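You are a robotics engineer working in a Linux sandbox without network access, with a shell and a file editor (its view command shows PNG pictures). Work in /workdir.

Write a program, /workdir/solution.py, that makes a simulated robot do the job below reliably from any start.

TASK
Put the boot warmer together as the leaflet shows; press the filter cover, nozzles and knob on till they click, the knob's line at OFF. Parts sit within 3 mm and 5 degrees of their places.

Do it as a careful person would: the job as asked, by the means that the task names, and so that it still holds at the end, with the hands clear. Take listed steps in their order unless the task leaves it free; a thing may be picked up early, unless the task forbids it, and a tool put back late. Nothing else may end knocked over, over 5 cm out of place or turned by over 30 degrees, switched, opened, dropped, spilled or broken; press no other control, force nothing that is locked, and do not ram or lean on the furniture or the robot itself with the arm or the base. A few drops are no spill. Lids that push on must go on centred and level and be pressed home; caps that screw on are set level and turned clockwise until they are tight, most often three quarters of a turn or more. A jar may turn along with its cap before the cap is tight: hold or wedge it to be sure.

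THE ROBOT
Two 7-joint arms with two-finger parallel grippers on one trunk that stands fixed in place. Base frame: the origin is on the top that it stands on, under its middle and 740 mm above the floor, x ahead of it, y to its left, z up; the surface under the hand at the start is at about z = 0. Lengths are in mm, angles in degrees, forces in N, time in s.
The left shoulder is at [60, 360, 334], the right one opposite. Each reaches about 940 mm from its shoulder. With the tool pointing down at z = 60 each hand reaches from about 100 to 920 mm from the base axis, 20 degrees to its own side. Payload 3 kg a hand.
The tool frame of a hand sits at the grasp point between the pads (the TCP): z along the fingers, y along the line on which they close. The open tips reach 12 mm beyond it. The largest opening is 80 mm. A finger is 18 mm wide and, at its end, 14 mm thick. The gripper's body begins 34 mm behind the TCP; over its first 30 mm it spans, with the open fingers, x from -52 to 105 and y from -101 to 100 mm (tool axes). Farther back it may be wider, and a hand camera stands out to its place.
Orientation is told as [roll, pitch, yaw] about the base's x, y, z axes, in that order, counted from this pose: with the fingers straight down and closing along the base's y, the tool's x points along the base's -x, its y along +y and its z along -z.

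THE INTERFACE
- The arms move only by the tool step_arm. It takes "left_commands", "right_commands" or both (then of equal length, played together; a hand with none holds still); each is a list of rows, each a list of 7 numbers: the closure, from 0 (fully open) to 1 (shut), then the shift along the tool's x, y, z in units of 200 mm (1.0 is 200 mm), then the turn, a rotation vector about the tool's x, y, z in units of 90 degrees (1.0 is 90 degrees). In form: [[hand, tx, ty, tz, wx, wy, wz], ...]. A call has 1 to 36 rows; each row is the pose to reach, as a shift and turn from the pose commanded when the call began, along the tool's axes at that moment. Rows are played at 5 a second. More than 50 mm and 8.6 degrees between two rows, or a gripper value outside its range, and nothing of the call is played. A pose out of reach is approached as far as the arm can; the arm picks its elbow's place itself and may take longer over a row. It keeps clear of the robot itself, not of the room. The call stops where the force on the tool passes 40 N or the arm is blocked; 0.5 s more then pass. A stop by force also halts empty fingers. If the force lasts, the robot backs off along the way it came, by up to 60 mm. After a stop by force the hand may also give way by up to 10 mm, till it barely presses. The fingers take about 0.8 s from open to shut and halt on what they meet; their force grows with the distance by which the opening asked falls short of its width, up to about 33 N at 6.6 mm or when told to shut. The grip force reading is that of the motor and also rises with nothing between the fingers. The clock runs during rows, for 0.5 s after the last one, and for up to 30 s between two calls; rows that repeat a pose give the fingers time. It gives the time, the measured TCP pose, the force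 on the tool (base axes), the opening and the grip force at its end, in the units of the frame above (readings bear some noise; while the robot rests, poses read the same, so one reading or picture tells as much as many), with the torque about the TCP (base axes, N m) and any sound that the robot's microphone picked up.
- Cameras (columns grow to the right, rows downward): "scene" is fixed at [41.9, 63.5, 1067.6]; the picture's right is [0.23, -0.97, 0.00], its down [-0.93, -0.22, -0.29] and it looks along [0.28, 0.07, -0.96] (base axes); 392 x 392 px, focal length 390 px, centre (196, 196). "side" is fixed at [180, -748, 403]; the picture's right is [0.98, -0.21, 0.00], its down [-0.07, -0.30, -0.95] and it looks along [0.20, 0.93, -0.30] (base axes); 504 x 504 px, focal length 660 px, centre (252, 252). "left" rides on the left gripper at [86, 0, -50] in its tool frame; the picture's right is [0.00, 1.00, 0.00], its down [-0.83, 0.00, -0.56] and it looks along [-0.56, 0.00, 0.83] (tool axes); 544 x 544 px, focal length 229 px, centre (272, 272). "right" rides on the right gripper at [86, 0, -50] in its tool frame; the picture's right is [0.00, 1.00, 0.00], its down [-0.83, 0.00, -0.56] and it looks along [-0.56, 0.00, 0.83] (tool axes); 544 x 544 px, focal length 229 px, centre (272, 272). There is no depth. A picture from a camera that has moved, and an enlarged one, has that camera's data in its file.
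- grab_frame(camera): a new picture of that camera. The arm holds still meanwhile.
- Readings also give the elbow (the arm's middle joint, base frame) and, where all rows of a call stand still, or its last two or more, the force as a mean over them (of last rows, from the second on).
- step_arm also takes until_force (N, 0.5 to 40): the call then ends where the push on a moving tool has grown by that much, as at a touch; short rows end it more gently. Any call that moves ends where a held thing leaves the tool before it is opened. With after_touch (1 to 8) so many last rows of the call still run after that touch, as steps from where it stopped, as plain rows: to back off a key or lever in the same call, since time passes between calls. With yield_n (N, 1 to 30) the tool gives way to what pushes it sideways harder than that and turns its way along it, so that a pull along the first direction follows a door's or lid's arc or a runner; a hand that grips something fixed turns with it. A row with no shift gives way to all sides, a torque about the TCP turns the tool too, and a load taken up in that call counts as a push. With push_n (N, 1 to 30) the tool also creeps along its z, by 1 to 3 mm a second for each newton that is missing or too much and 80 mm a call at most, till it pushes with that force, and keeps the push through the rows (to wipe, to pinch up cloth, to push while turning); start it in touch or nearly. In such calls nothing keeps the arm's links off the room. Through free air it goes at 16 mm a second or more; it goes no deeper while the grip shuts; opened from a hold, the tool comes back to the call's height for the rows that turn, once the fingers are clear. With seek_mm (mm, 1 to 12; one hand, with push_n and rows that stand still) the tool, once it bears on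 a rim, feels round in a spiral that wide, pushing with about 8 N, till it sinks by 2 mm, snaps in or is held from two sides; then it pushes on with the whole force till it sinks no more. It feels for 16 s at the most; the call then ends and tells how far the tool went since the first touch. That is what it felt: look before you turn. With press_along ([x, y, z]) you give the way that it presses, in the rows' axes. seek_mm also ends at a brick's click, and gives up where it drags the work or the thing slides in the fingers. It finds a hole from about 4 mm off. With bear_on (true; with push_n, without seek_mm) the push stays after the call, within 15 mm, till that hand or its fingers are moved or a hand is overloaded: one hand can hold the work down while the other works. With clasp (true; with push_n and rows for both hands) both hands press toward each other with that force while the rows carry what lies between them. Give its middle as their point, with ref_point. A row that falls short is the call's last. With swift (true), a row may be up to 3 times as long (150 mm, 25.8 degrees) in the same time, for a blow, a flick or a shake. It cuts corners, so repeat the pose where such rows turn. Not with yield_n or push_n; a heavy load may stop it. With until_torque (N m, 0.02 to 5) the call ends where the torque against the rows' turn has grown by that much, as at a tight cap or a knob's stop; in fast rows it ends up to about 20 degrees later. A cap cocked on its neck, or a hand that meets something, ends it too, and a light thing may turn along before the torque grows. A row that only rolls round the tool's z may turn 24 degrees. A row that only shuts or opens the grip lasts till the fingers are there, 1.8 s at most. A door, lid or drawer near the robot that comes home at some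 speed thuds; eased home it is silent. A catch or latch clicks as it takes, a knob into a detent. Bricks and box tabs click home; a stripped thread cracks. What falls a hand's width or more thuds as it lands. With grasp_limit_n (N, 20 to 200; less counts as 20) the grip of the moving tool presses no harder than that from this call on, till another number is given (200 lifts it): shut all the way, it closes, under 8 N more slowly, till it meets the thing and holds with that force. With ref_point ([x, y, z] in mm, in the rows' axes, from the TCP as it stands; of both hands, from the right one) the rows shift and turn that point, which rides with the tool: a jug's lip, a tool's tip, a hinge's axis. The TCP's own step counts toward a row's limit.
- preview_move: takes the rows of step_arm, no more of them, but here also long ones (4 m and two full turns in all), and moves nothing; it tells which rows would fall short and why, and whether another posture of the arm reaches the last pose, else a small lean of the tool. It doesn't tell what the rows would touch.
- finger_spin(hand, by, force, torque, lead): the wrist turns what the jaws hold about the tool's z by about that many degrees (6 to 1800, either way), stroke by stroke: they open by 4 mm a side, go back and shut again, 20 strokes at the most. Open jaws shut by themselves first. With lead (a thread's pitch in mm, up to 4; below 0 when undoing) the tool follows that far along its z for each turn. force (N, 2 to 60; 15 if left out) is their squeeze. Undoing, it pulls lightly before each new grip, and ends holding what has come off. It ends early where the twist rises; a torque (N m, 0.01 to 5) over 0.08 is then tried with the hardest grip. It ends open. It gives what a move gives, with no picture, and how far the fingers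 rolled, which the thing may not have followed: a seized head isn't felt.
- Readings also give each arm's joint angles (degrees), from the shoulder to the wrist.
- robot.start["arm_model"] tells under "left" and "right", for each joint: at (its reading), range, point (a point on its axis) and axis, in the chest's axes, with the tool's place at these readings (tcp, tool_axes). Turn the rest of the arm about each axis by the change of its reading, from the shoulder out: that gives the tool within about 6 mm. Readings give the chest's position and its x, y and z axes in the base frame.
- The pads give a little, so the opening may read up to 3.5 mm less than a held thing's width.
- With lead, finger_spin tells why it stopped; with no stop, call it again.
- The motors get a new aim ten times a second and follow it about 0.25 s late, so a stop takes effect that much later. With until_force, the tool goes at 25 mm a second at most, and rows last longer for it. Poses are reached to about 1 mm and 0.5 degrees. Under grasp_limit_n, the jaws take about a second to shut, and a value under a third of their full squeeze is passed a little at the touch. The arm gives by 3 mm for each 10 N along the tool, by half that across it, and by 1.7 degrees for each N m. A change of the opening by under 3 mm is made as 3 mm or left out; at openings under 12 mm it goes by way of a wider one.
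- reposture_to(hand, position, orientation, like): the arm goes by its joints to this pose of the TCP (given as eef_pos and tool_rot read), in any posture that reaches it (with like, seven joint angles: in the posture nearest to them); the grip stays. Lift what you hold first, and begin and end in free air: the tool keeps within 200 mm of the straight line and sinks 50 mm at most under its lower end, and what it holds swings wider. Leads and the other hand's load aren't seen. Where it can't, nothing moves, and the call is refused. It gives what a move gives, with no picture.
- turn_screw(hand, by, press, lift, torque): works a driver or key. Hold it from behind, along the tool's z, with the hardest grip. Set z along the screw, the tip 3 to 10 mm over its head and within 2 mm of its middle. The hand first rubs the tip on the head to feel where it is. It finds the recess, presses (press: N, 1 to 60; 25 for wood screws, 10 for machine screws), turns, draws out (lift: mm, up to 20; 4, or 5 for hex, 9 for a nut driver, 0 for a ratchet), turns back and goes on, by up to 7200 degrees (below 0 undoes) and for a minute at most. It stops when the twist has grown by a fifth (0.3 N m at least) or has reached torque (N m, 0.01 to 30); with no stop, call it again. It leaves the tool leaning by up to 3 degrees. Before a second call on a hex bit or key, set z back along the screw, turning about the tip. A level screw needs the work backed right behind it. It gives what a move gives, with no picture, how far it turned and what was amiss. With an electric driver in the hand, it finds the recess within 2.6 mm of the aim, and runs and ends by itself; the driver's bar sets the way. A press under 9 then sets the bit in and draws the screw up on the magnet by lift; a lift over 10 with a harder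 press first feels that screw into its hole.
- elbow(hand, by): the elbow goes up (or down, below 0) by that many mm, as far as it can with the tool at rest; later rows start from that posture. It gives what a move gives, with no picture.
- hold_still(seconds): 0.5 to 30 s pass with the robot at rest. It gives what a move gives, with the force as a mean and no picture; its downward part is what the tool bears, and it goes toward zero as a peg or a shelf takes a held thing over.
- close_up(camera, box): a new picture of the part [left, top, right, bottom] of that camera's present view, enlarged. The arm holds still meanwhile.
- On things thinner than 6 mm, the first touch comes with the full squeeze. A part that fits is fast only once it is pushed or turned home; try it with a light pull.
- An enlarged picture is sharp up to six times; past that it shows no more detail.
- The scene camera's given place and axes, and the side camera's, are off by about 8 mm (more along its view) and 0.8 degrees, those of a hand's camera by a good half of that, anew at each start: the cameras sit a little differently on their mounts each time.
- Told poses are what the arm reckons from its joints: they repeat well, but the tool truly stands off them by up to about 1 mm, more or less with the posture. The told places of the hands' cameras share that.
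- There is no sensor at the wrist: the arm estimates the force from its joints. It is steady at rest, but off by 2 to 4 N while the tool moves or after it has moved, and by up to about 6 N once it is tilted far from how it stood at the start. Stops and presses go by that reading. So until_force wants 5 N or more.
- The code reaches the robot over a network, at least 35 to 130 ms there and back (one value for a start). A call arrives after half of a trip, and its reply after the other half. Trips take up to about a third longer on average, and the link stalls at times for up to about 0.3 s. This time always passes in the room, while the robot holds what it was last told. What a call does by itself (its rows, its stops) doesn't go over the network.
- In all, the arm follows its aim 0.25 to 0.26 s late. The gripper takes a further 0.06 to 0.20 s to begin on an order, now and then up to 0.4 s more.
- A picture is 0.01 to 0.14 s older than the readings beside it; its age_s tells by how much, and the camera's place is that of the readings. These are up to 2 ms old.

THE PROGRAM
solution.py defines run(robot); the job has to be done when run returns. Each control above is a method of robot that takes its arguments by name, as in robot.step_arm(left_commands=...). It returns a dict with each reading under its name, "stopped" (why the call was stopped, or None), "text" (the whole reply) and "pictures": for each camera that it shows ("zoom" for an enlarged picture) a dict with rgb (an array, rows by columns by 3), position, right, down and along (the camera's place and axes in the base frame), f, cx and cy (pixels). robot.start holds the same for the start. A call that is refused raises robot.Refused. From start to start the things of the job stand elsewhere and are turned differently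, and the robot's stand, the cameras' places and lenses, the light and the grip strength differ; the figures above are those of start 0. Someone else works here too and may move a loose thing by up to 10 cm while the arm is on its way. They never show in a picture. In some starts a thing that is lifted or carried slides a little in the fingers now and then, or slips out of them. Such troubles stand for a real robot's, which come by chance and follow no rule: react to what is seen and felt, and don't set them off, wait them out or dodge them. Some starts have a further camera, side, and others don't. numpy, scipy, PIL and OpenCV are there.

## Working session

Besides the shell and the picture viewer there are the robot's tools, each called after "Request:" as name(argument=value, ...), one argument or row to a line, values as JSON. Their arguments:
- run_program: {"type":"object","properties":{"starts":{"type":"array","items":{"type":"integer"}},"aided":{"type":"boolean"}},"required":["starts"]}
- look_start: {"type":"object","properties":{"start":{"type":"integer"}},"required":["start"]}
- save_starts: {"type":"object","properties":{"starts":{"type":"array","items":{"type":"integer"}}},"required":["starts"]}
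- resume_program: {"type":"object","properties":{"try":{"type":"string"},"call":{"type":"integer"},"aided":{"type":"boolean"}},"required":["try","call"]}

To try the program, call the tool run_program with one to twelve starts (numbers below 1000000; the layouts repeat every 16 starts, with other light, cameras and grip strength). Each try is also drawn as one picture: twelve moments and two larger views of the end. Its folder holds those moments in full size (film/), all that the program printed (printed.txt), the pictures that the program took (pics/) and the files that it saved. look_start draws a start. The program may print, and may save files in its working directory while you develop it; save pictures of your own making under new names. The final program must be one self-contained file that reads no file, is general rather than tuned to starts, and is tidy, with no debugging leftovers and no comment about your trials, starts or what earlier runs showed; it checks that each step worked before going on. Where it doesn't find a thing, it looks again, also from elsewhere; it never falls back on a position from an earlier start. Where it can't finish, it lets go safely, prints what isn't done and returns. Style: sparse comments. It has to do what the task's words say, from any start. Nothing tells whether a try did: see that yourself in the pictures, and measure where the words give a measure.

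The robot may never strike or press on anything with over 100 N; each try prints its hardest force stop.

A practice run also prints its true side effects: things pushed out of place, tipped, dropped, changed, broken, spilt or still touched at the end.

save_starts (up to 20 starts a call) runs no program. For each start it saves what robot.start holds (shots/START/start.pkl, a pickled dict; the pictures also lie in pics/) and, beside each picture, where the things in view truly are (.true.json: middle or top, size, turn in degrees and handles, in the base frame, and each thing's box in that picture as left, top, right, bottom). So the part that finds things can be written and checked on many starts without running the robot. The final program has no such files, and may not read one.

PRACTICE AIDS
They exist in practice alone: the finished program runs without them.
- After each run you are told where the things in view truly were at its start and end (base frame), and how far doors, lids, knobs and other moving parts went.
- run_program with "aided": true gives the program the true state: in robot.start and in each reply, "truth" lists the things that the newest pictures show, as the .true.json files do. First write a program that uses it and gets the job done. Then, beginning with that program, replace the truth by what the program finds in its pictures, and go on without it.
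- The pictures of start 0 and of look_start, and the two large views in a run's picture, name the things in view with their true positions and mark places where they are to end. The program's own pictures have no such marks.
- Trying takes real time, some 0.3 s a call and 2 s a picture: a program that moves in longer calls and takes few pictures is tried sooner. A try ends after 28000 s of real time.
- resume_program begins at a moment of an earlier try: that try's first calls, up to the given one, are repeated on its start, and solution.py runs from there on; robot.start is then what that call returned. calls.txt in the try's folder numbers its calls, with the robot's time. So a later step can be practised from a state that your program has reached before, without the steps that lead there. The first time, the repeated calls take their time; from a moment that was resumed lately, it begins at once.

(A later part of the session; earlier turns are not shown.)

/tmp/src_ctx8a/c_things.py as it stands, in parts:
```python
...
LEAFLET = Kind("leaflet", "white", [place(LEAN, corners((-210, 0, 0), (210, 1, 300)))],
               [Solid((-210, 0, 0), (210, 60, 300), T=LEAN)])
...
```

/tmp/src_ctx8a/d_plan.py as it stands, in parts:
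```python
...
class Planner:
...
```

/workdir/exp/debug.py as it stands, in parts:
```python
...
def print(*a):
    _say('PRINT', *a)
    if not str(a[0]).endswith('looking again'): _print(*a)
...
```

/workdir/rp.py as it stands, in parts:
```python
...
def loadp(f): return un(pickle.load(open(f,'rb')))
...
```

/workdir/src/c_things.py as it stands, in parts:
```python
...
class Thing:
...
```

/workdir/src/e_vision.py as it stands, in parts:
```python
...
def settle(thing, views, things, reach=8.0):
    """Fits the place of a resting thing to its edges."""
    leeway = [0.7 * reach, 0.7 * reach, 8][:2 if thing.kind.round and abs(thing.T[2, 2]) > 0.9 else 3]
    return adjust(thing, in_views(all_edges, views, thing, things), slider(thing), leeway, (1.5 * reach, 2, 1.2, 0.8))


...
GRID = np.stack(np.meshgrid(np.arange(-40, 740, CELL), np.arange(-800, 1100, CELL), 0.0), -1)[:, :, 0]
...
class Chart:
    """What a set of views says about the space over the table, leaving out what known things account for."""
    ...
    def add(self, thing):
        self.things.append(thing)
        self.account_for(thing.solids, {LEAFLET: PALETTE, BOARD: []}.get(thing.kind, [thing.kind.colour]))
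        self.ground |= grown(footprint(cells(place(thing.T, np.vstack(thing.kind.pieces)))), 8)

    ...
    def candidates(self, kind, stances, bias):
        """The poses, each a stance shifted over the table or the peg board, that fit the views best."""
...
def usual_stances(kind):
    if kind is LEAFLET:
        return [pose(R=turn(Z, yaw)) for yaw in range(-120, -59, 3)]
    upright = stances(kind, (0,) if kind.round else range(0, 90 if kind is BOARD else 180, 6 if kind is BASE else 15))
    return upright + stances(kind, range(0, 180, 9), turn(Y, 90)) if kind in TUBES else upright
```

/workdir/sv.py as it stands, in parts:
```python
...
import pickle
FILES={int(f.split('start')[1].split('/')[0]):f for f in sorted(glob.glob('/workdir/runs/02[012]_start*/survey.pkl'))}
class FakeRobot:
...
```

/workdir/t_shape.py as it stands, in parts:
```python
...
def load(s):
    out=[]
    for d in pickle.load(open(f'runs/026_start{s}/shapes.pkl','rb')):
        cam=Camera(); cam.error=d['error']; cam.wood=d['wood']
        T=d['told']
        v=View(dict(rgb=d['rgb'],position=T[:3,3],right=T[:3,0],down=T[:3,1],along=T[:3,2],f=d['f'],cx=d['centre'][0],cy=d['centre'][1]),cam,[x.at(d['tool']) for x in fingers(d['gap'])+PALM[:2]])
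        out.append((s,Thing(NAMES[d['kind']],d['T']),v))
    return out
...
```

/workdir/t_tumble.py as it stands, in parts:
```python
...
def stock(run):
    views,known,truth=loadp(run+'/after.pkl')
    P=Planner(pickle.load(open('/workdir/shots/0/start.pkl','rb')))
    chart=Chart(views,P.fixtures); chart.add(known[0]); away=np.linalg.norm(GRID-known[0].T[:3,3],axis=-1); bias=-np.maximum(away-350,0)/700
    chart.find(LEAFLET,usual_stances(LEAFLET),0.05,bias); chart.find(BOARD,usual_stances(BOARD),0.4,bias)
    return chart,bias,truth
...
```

```bash
cd /workdir && export OMP_NUM_THREADS=1 && cat > /tmp/l.py <<'EOF'
import sys; sys.path.insert(0,'/workdir')
from t_tumble import *
for f in ('038_start3/after.pkl','038_start3/stock053.pkl','038_start14/after.pkl'):
    import glob
    g=glob.glob('/workdir/runs/'+f.replace('053','*'))[0]
    views,known=loadp(g)[:2]
    P=Planner(pickle.load(open('/workdir/shots/0/start.pkl','rb')))
    chart=Chart(views,P.fixtures); chart.add(known[0]); away=np.linalg.norm(GRID-known[0].T[:3,3],axis=-1); bias=-np.maximum(away-350,0)/700
    c=chart.candidates(LEAFLET,usual_stances(LEAFLET),bias); print(f,len(views))
    seen=[]
    for s,T in c:
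        if len(seen)<6 and all(np.linalg.norm(T[:3,3]-p)>25 for p in seen):
            seen.append(T[:3,3]); t=Thing(LEAFLET,T); sh=settle(t,views,chart.things,14)[0]; print('  %.2f'%s,T[:3,3],round(np.degrees(np.arctan2(T[1,0],T[0,0]))),'->',t.T[:3,3].round(),round(sh,2))
    print(LEAFLET.size)
EOF
python3 /tmp/l.py
```

```text
038_start3/after.pkl 10
  0.21 [564. 108.   0.] -90 -> [566. 103.   0.] 0.23
  0.20 [532. 112.   0.] -90 -> [522. 115.   0.] 0.65
  0.03 [564. 140.   0.] -90 -> [563. 134.   0.] 0.19
  0.02 [564.  76.   0.] -90 -> [571.  90.   0.] 0.21
  0.01 [528.  84.   0.] -90 -> [523.  92.   0.] 0.33
  -0.01 [508. 100.   0.] -81 -> [522. 115.   0.] 0.65
[420.  141.7 265.4]
038_start3/stock053.pkl 10
  0.26 [532. 116.   0.] -90 -> [523. 115.   0.] 0.68
  0.21 [564. 116.   0.] -90 -> [557. 128.   0.] 0.19
  0.08 [528.  88.   0.] -90 -> [524. 106.   0.] 0.49
  0.06 [532. 148.   0.] -90 -> [523. 150.   0.] 0.42
  0.03 [564.  84.   0.] -90 -> [567.  90.   0.] 0.19
  -0.02 [568. 144.   0.] -87 -> [578. 132.   0.] 0.19
[420.  141.7 265.4]
038_start14/after.pkl 10
  0.38 [528. 112.   0.] -90 -> [522. 116.   0.] 0.62
  0.27 [564. 116.   0.] -90 -> [572. 103.   0.] 0.19
  0.17 [528. 144.   0.] -90 -> [522. 150.   0.] 0.39
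  0.16 [468. 120.   0.] -93 -> [475. 129.   0.] 0.29
  0.15 [528.  80.   0.] -90 -> [523.  77.   0.] 0.36
  0.09 [572.  72.   0.] -93 -> [577.  74.   0.] 0.2
[420.  141.7 265.4]
```

```bash
cd /workdir && wc -l src/*.py && cat build.sh && cat ed.py && cat src/g_task.py
```

```text
   104 src/a_geometry.py
   103 src/b_arm.py
   152 src/c_things.py
   507 src/d_plan.py
   637 src/e_vision.py
   152 src/f_robot.py
   448 src/g_task.py
  2103 total
#!/bin/bash
# build.sh [extra.py] : concatenates the sources (and an experiment) into solution.py
cd /workdir; cat src/*.py "$@" > solution.py; python3 -m py_compile solution.py
def sub(p,old,new):
    s=open(p).read(); assert s.count(old)==1,(p,s.count(old),old[:60]); open(p,'w').write(s.replace(old,new))
def between(p,a,b,new):
    s=open(p).read(); i=s.index(a); j=s.index(b,i); open(p,'w').write(s[:i]+new+s[j:])
A,B,C,P,V,R,G,D=[f'/workdir/src/{n}.py' for n in 'a_geometry b_arm c_things d_plan e_vision f_robot g_task'.split()]+['/workdir/exp/debug.py']
# ---------------------------------------------------------------- the job

ANY_SPIN = (0, 180, 25, -25, 155, -155, 60, -60, 120, -120)
# From the base's middle, for the left hand: the eye, the point looked at, and the tool's turns to choose from.
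VIEWPOINTS = [((-140, 370, 480), (-100, 290, 0), ANY_SPIN), ((-40, 560, 440), (-40, 370, 0), ANY_SPIN),
              ((90, 390, 480), (60, 300, 0), ANY_SPIN), ((70, 40, 450), (35, 12, 0), (0, 20, -20, 180)),
              ((-110, 90, 420), (-55, 27, 0), (70, 90, 50, 110, -70, -90))]
ENTERED = 8.0       # a part that stands less than this over its seat has found its way in
SEARCH_ORDER = (NOZZLE, FILTER, CARTRIDGE, KNOB, LONG_TUBE, COVER, SHORT_TUBE)


def shell_of(thing):
    return place(thing.T, np.vstack(thing.kind.pieces))


class Job:
    def __init__(self, robot):
        self.arms = Arms(robot)
        self.plan = self.arms.plan
        self.steps = leaflet_steps()
        self.way_out = None     # the hand that is down among the things, how far it has to rise, and to open
        self.way_back = None    # the transfer that would return the part in the hand
        self.doubted = []       # places of things that seemed to have been moved

    def seat(self, step):
        return self.plan.base.T @ step.seat

    def fitted(self):
        return [step.part for step in self.steps if step.part]

    def tick_off(self, step, part):
        step.part, part.fitted, part.T = part, True, self.seat(step)

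    def move_base(self, T):
        self.plan.base.T = T
        for step in self.steps:
            if step.part:
                step.part.T = self.seat(step)

    # ------------------------------------------------------------ looking

    def look_round(self, middle, close=False):
        """Pictures from both hands all round the place; with close, enlarged ones of the base too."""
        views, zooms = [], []
        for hand, side in zip(HANDS, (1, -1)):
            for eye, target, spins in VIEWPOINTS:
                if self.arms.aim(hand, middle + np.multiply(eye, (1, side, 1)), middle + np.multiply(target, (1, side, 1)),
                                 side * np.array(spins)):
                    views.append(self.arms.picture(hand))
                    if close and eye[1] < 200:
                        zooms.append(self.arms.picture(hand, shell_of(self.plan.base)))
        return views, zooms

    def begin(self):
        arms, plan = self.arms, self.plan
        for hand in HANDS:
            arms.glide(hand, shifted(arms.tool(hand), 120 * Z))
        for hand in HANDS:
            arms.park(hand)
        plan.base = Chart([arms.picture("scene")]).find(BASE, usual_stances(BASE), 0.4)
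        for _ in range(3):
            if plan.base:
                views, zooms = self.look_round(plan.base.T[:3, 3], True)
                if calibrate(plan.base, zooms + views) > 0.5:
                    plan.home = plan.base.T
                    return self.take_stock(views, zooms)
            for camera in arms.cameras.values():
                camera.error = np.zeros(6)
            plan.base = Chart(self.look_round(400 * X)[0], plan.fixtures).find(BASE, usual_stances(BASE), 0.4)
        raise Trouble("the warmer's base can't be made out")

    def survey(self):
        """Finds everything anew."""
        arms, plan, base = self.arms, self.plan, self.plan.base
        for hand in HANDS:
            arms.park(hand)
        plan.unseen = plan.unseen + UNSEEN
        views, zooms = self.look_round(base.T[:3, 3], True)
        found = Chart(views, plan.fixtures).find(BASE, stances(BASE, range(-40, 41, 4), base.T[:3, :3]), 0.3)
        fits, before = [], base.T
        for T in [before] + ([found.T] if found else []):
            self.move_base(T)
            fits.append((settle_base(base, zooms, self.fitted(), (8, 8, 2))[0], base.T))
        share, T = max(fits, key=lambda fit: fit[0])
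        self.move_base(T if share > 0.4 else before)
        if share <= 0.4:
            raise Trouble("the warmer's base can't be made out")
        if gap_between(T, before)[0] > 10:
            plan.home = T
        self.take_stock(views, zooms)

    def take_stock(self, views, zooms):
        plan = self.plan
        chart = Chart(views, plan.fixtures)
        for thing in (plan.base, *self.fitted()):
            chart.add(thing)
        plan.things = chart.things
        step = next((step for step in self.steps if not step.part), None)
        if step and step.tried and (part := self.on_seat(step, zooms)):
            chart.add(part)
            if not step.clicks and (part.T - self.seat(step))[2, 3] < 2.5:
                self.tick_off(step, part)
        away = np.linalg.norm(GRID - plan.base.T[:3, 3], axis=-1)
        bias = -np.maximum(away - 350, 0) / 700
        chart.find(LEAFLET, usual_stances(LEAFLET), 0.05, bias)
        chart.find(BOARD, usual_stances(BOARD), 0.4, bias)
        for kind in SEARCH_ORDER:
            for _ in range(KIT[kind] - sum(thing.kind is kind for thing in chart.things)):
                if not chart.find(kind, usual_stances(kind), 0.1, bias, self.confirm):
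                    break
        plan.unseen = chart.clutter()
        plan.bare_table = GRID[::5, ::5][(chart.wood & grown(chart.table, -45) & (away < 480))[::5, ::5]]

    def on_seat(self, step, views):
        """The part that the views show on the step's seat, if any."""
        part = Thing(step.kind, self.seat(step))
        share, _ = adjust(part, in_views(all_edges, views, part, self.plan.things), slider(part), (1.5, 1.5, 2, 5), (8, 2, 1))
        return part if share > 0.55 and shows_colour(part, views, self.plan.things) else None

    def confirm(self, part, merit):
        """Takes a close look at a part that is doubtful or has to be turned a certain way."""
        if merit > 1.1 and part.upright and part.kind is not KNOB:
            return True
        for hand in sorted(HANDS, key=lambda h: abs(np.linalg.norm(part.middle - self.plan.chains[h].shoulder) - 450)):
            if self.arms.aim(hand, part.middle * (1, 1, 0) + 380 * Z, part.middle, ANY_SPIN):
                view = self.arms.picture(hand, shell_of(part))
                share, _ = settle(part, [view], self.plan.things)
                if part.kind is KNOB:
                    return knob_line(part, view)
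                if not part.upright:
                    ring_end_down(part, view)
                return share + merit / 2 > 0.9
        return merit > 0.9

    def watch(self, hand):
        """Makes sure that the things which the hand's camera shows near it have not been moved."""
        plan, view = self.plan, self.arms.picture(hand)
        for thing in (plan.base, *plan.loose()):
            near = room(self.arms.tool(hand)[None, None, :3, 3], thing.solids, 140.0)[0] < FAR
            if near and all(np.linalg.norm(thing.middle - place_) > 10 for place_ in self.doubted):
                before = thing.T
                share, sought = (settle_base if thing is plan.base else settle)(thing, [view], plan.things)
                thing.T = before
                if share < 0.3 and sought > 40:
                    self.doubted.append(thing.middle)
                    raise Trouble(f"the {thing.kind.name} seems to have been moved")

    def find_base(self, hand):
        plan, before = self.plan, self.plan.base.T
        share, sought = settle_base(plan.base, [self.arms.picture(hand)], plan.things)
        if share < 0.42 or sought < 40:
            plan.base.T = before
            raise Trouble("the base is not where it was")
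        self.move_base(plan.base.T)

    # ------------------------------------------------------------ handling

    def grasp(self, part, option):
        """Comes down on the part and shuts the jaws on it."""
        arms, plan, hand, grasp = self.arms, self.plan, option.hand, option.grasp
        arms.park(other_hand(hand))
        arms.jaws(hand, grasp.gap)
        plan.shunned.append((hand, part.T @ grasp.T))
        arms.travel(hand, option.q_above)
        plan.shunned.pop()
        arms.go(hand, shifted(part.T @ grasp.T, STAND_OFF * Z))
        self.watch(hand)
        if part.kind is COLLAR:
            seat = np.linalg.inv(plan.base.T) @ part.T
            self.find_base(hand)
            part.T = plan.base.T @ seat
        else:
            view, before = arms.picture(hand, shell_of(part), 20), part.T
            if settle(part, [view], plan.things)[0] < 0.4:
                part.T = before
                raise Trouble(f"the {part.kind.name} is not where it was")
            if part.kind is KNOB:
                knob_line(part, view)
        T = part.T @ grasp.T
        plan.shunned.append((hand, T))
        arms.go(hand, shifted(T, (STAND_OFF - 10) * Z), rest=0)
        self.way_out = hand, STAND_OFF, grasp.gap
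        arms.go(hand, T, 10, 1, until_force=10)
        arms.jaws(hand, 0, grasp_limit_n=20 if part.kind in (FILTER, COLLAR) else 200)
        if not -4 - 22 * part.kind.soft < arms.gap(hand) - grasp.width < 2:
            raise Trouble(f"no hold on the {part.kind.name}")
        plan.shunned.pop()
        T = arms.tool(hand)
        part.T = shifted(part.T, -T[:3, 1] * (T[:3, 1] @ (part.middle - T[:3, 3])))
        arms.hold(hand, part)

    def sight_hold(self, view=None):
        """Measures how the part sits in the hand; False if that stays doubtful."""
        arms, part, hand = self.arms, self.arms.held, self.arms.holder
        view, before = view or arms.picture(hand, shell_of(part), 40), part.T
        share = settle_held(part, arms.tool(hand), arms.gap(hand), view, self.plan.things)
        if share < 0.3:
            part.T = before
        elif part.kind is KNOB:
            knob_line(part, view)
        arms.hold(hand, part)
        return share > 0.5

    def check_hold(self, view=None):
        if not self.sight_hold(view):
            raise Trouble(f"the {self.arms.held.kind.name} can't be made out in the hand")

    def back_out(self):
        hand, rise, gap = self.way_out
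        if not self.arms.held:
            self.arms.jaws(hand, gap)
        self.arms.glide(hand, shifted(self.arms.tool(hand), rise * Z), 15, 1)
        self.way_out = None

    def let_go(self):
        self.arms.held = None
        self.back_out()

    def carry_over(self, transfer, rise):
        """Takes the held part through free air to this far over its goal."""
        arms, put = self.arms, transfer.put
        T = shifted(transfer.goal @ transfer.spin @ np.linalg.inv(arms.grip), rise * Z)
        q, arrived = self.plan.chains[put.hand].solve(T, [put.q_above])
        arms.travel(put.hand, q[0] if arrived[0] else put.q_above)

    def bring(self, transfer, rise, spins):
        """Carries the part over its goal, with a new plan whenever it has swung round in the fingers."""
        arms, part = self.arms, transfer.part
        for leg in range(4):
            if gap_between(transfer.put.grasp.T @ arms.grip, transfer.spin)[1] > 7:
                transfer = self.plan.onward(part, transfer.pick, arms.grip, transfer.goal, rise, spins)
                if not transfer:
                    break
            elif leg:
                return transfer
            self.carry_over(transfer, rise)
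            self.check_hold()
        raise Trouble(f"the {part.kind.name} has swung round in the fingers")

    def carry_to(self, T, rise, **options):
        self.arms.go(self.arms.holder, shifted(T @ np.linalg.inv(self.arms.grip), rise * Z), **options)

    def sight_seat(self, step, views):
        """The step's seat as these views show it: on the base, or for a nozzle on its tube."""
        plan, seat = self.plan, self.seat(step)
        host = plan.base
        if step.kind is NOZZLE:
            host = min((t for t in self.fitted() if t.kind in TUBES), key=lambda t: np.linalg.norm((t.T - seat)[:2, 3]))
        before = host.T
        share, _ = (settle_base(host, views, plan.things, (1.5, 1.5, 0.3)) if host is plan.base
                    else settle(host, views, plan.things, 4))
        seen, host.T = host.T @ np.linalg.inv(before) @ seat, before
        return seen if share > 0.4 else seat

    def line_up(self, step, spin):
        """Brings the held part just over its seat; returns the seat as the hand's camera sees it."""
        arms, hand, part = self.arms, self.arms.holder, self.arms.held
        self.carry_to(self.seat(step) @ spin, step.depth + HOVER - 8)
        self.find_base(hand)
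        self.carry_to(self.seat(step) @ spin, step.depth + 9)
        mouth = place(self.seat(step), ring(32, step.depth))
        views = [arms.picture(hand, np.vstack([mouth, shell_of(part)])), arms.picture(hand)]
        self.check_hold(views[0])
        seat = self.sight_seat(step, views) @ spin
        self.carry_to(seat, step.depth + 4)
        if np.linalg.norm((part.T - seat)[:2, 3]) > 0.5:
            self.carry_to(seat, step.depth + 2)
        return seat

    def push_home(self, step, seat):
        """Lowers the held part on to its seat and presses it; returns how far above its place it stays."""
        arms, hand, part = self.arms, self.arms.holder, self.arms.held

        def height():
            return part.T[2, 3] - seat[2, 3]

        arms.clicked = False
        arms.glide(hand, shifted(seat @ np.linalg.inv(arms.grip), -5 * Z), 3, until_force=8)
        if height() > ENTERED:
            arms.bear_down(hand, 10, seek_mm=3)
        if part.kind is not KNOB and (-7 if step.clicks else 2) < height() < max(step.depth - 4, ENTERED):
            arms.bear_down(hand, 29 if step.clicks else 15)
        if arms.clicked:
            return 0.0
        self.check_hold()
        return height()

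    def fit(self, step, transfer):
        arms, part, hand, rise = self.arms, transfer.part, transfer.pick.hand, step.depth + HOVER
        for _ in range(3):
            seat = self.line_up(step, transfer.spin)
            self.way_out, step.tried = (hand, rise, transfer.pick.grasp.gap), True
            height = self.push_home(step, seat)
            if height < ENTERED:
                break
            self.back_out()
        else:
            raise Trouble(f"the {part.kind.name} does not go in")
        self.let_go()
        part.T = shifted(seat, height * Z)
        if not arms.clicked:
            seen = self.look_at_seat(part, seat, hand)
            if step.clicks or max(height, seen) > 3:
                self.press(step, part, seat, hand)
        self.tick_off(step, part)

    def look_at_seat(self, part, seat, hand):
        """Makes sure that the part has stayed on its seat, the right way round; returns how high it seems to stand."""
        view = self.arms.picture(hand, shell_of(part), 20)
        share, _ = adjust(part, in_views(all_edges, [view], part, self.plan.things), slider(part), (1, 1, 1, 4), (6, 2, 1))
        if share < 0.3:
            raise Trouble(f"the {part.kind.name} does not sit in its place")
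        if part.kind is KNOB and knob_line(part, view) and gap_between(part.T, seat)[1] > 3:
            raise Trouble("the knob's line is not at OFF")
        return part.T[2, 3] - seat[2, 3]

    def press(self, step, part, seat, hand):
        """Presses the part home with the fingertips, which can't turn it as the pads may."""
        arms = self.arms
        arms.jaws(hand, 6)
        T = arms.tool(hand)
        lowest = place(T, (9 * np.clip(-20 * T[2, 0], -1, 1), 0, 12))[0]
        home = shifted(T, seat[:3, 3] + part.kind.height * Z - lowest)
        arms.go(hand, shifted(home, (ENTERED + 5) * Z))
        self.way_out = hand, HOVER + ENTERED, 6
        arms.glide(hand, shifted(home, -5 * Z), 3, until_force=8)
        arms.bear_down(hand, 29 if step.clicks else 12)
        if step.clicks and not arms.clicked:
            arms.glide(hand, shifted(arms.tool(hand), -12 * Z), 1)
        height = (arms.tool(hand) - home)[2, 3]
        self.let_go()
        if not (arms.clicked if step.clicks else height < 3):
            raise Trouble(f"the {part.kind.name} does not go home")

    def put_down(self, transfer):
        arms, part, hand = self.arms, self.arms.held, transfer.put.hand
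        goal = transfer.goal @ transfer.spin
        self.carry_to(goal, 20, stride=15)
        self.way_out = hand, STAND_OFF, transfer.pick.grasp.gap
        arms.glide(hand, shifted(goal @ np.linalg.inv(arms.grip), -8 * Z), 3, until_force=6)
        part.T = shifted(goal, (part.T - goal)[:3, 3] * (1, 1, 0))
        self.let_go()

    def slide(self, transfer):
        arms, plan, collar, hand = self.arms, self.plan, transfer.part, transfer.pick.hand
        before = collar.T[:3, 3]
        shift = (transfer.goal[:3, 3] - before) * (1, 1, 0)
        goal = shifted(arms.tool(hand), shift + 3 * unit(shift))
        for _ in range(12):
            if (transfer.goal - collar.T)[:3, 3] @ unit(shift) > 3:
                arms.glide(hand, goal, 3, 2, until_force=25)
        self.move_base(dragged(plan.base.T, before, collar.T[:3, 3] - before))
        self.let_go()
        self.find_base(hand)

    def rake(self, transfer, part, shift):
        """Pushes the part along the table with the foot of the held tube, and looks where it has got to."""
        arms, hand = self.arms, self.arms.holder
        self.watch(hand)
        self.way_out = hand, STAND_OFF, transfer.pick.grasp.gap
        self.carry_to(transfer.goal @ transfer.spin, 0, stride=5, until_force=10)
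        part.T = shifted(part.T, shift)
        arms.glide(hand, shifted(arms.tool(hand), shift), 3, 2, until_force=12)
        arms.glide(hand, shifted(arms.tool(hand), -8 * unit(shift)), 8)
        self.free_hands()
        self.survey()

    def advance(self, step):
        """Makes one move toward the step: of its part, or of something in the way."""
        arms, seat = self.arms, self.seat(step)
        transfer = self.plan.next_transfer(step, seat) if self.plan.loose(step.kind) else None
        if not transfer:
            self.plan.shunned.clear()
            raise Trouble(f"no {step.kind.name} can be found and reached")
        part, hand = transfer.part, transfer.pick.hand
        self.grasp(part, transfer.pick)
        if part.kind is COLLAR:
            return self.slide(transfer)
        self.way_back = Transfer(part, part.T, transfer.pick, transfer.pick, 0)
        self.back_out()
        sure = self.sight_hold()
        if part.upright and (not sure or gap_between(np.linalg.inv(arms.grip), transfer.pick.grasp.T)[0] > 10):
            self.put_down(self.way_back)
        elif transfer.goal is seat:
            self.fit(step, self.bring(transfer, step.depth + HOVER, step.kind.spins))
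        elif transfer.stroke:
            self.rake(self.bring(transfer, STAND_OFF, 24), *transfer.stroke)
        else:
            self.put_down(self.bring(transfer, STAND_OFF, 24))

    def free_hands(self):
        """Backs out of whatever the hand was at, and sets down what it holds."""
        arms = self.arms
        if arms.held and arms.held.kind is COLLAR:
            arms.held = None
        if self.way_out:
            self.back_out()
        if arms.held:
            transfer = self.plan.put_away(arms.held, self.way_back.pick, arms.grip) or self.way_back
            self.plan.shunned.append((arms.holder, transfer.goal @ transfer.put.grasp.T))
            self.carry_over(transfer, STAND_OFF)
            self.sight_hold()
            self.put_down(transfer)
            self.plan.shunned.pop()

    def complete(self, step):
        """Works at the step till it is done; after any trouble it looks at everything again."""
        troubles, unsure = 0, False
        for _ in range(30):
            try:
                if unsure:
                    self.free_hands()
                    self.survey()
                else:
                    self.advance(step)
                unsure = False
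            except Trouble as trouble:
                troubles, unsure = troubles + 1, True
                if troubles > 6:
                    raise
                print(f"{trouble}; looking again")
            if step.part:
                return
        raise Trouble(f"the {step.kind.name} can't be brought to its place")

    def withdraw(self):
        for _ in range(3):
            try:
                self.free_hands()
                for hand in HANDS:
                    self.arms.park(hand)
                return
            except Trouble as trouble:
                print(f"the hands are not clear yet: {trouble}")

    def run(self):
        try:
            self.begin()
            for step in self.steps:
                self.complete(step)
        except Trouble as trouble:
            print(f"stopped: {trouble}")
            print("not fitted: " + ", ".join(step.kind.name for step in self.steps if not step.part))
        self.withdraw()


def run(robot):
    Job(robot).run()
```

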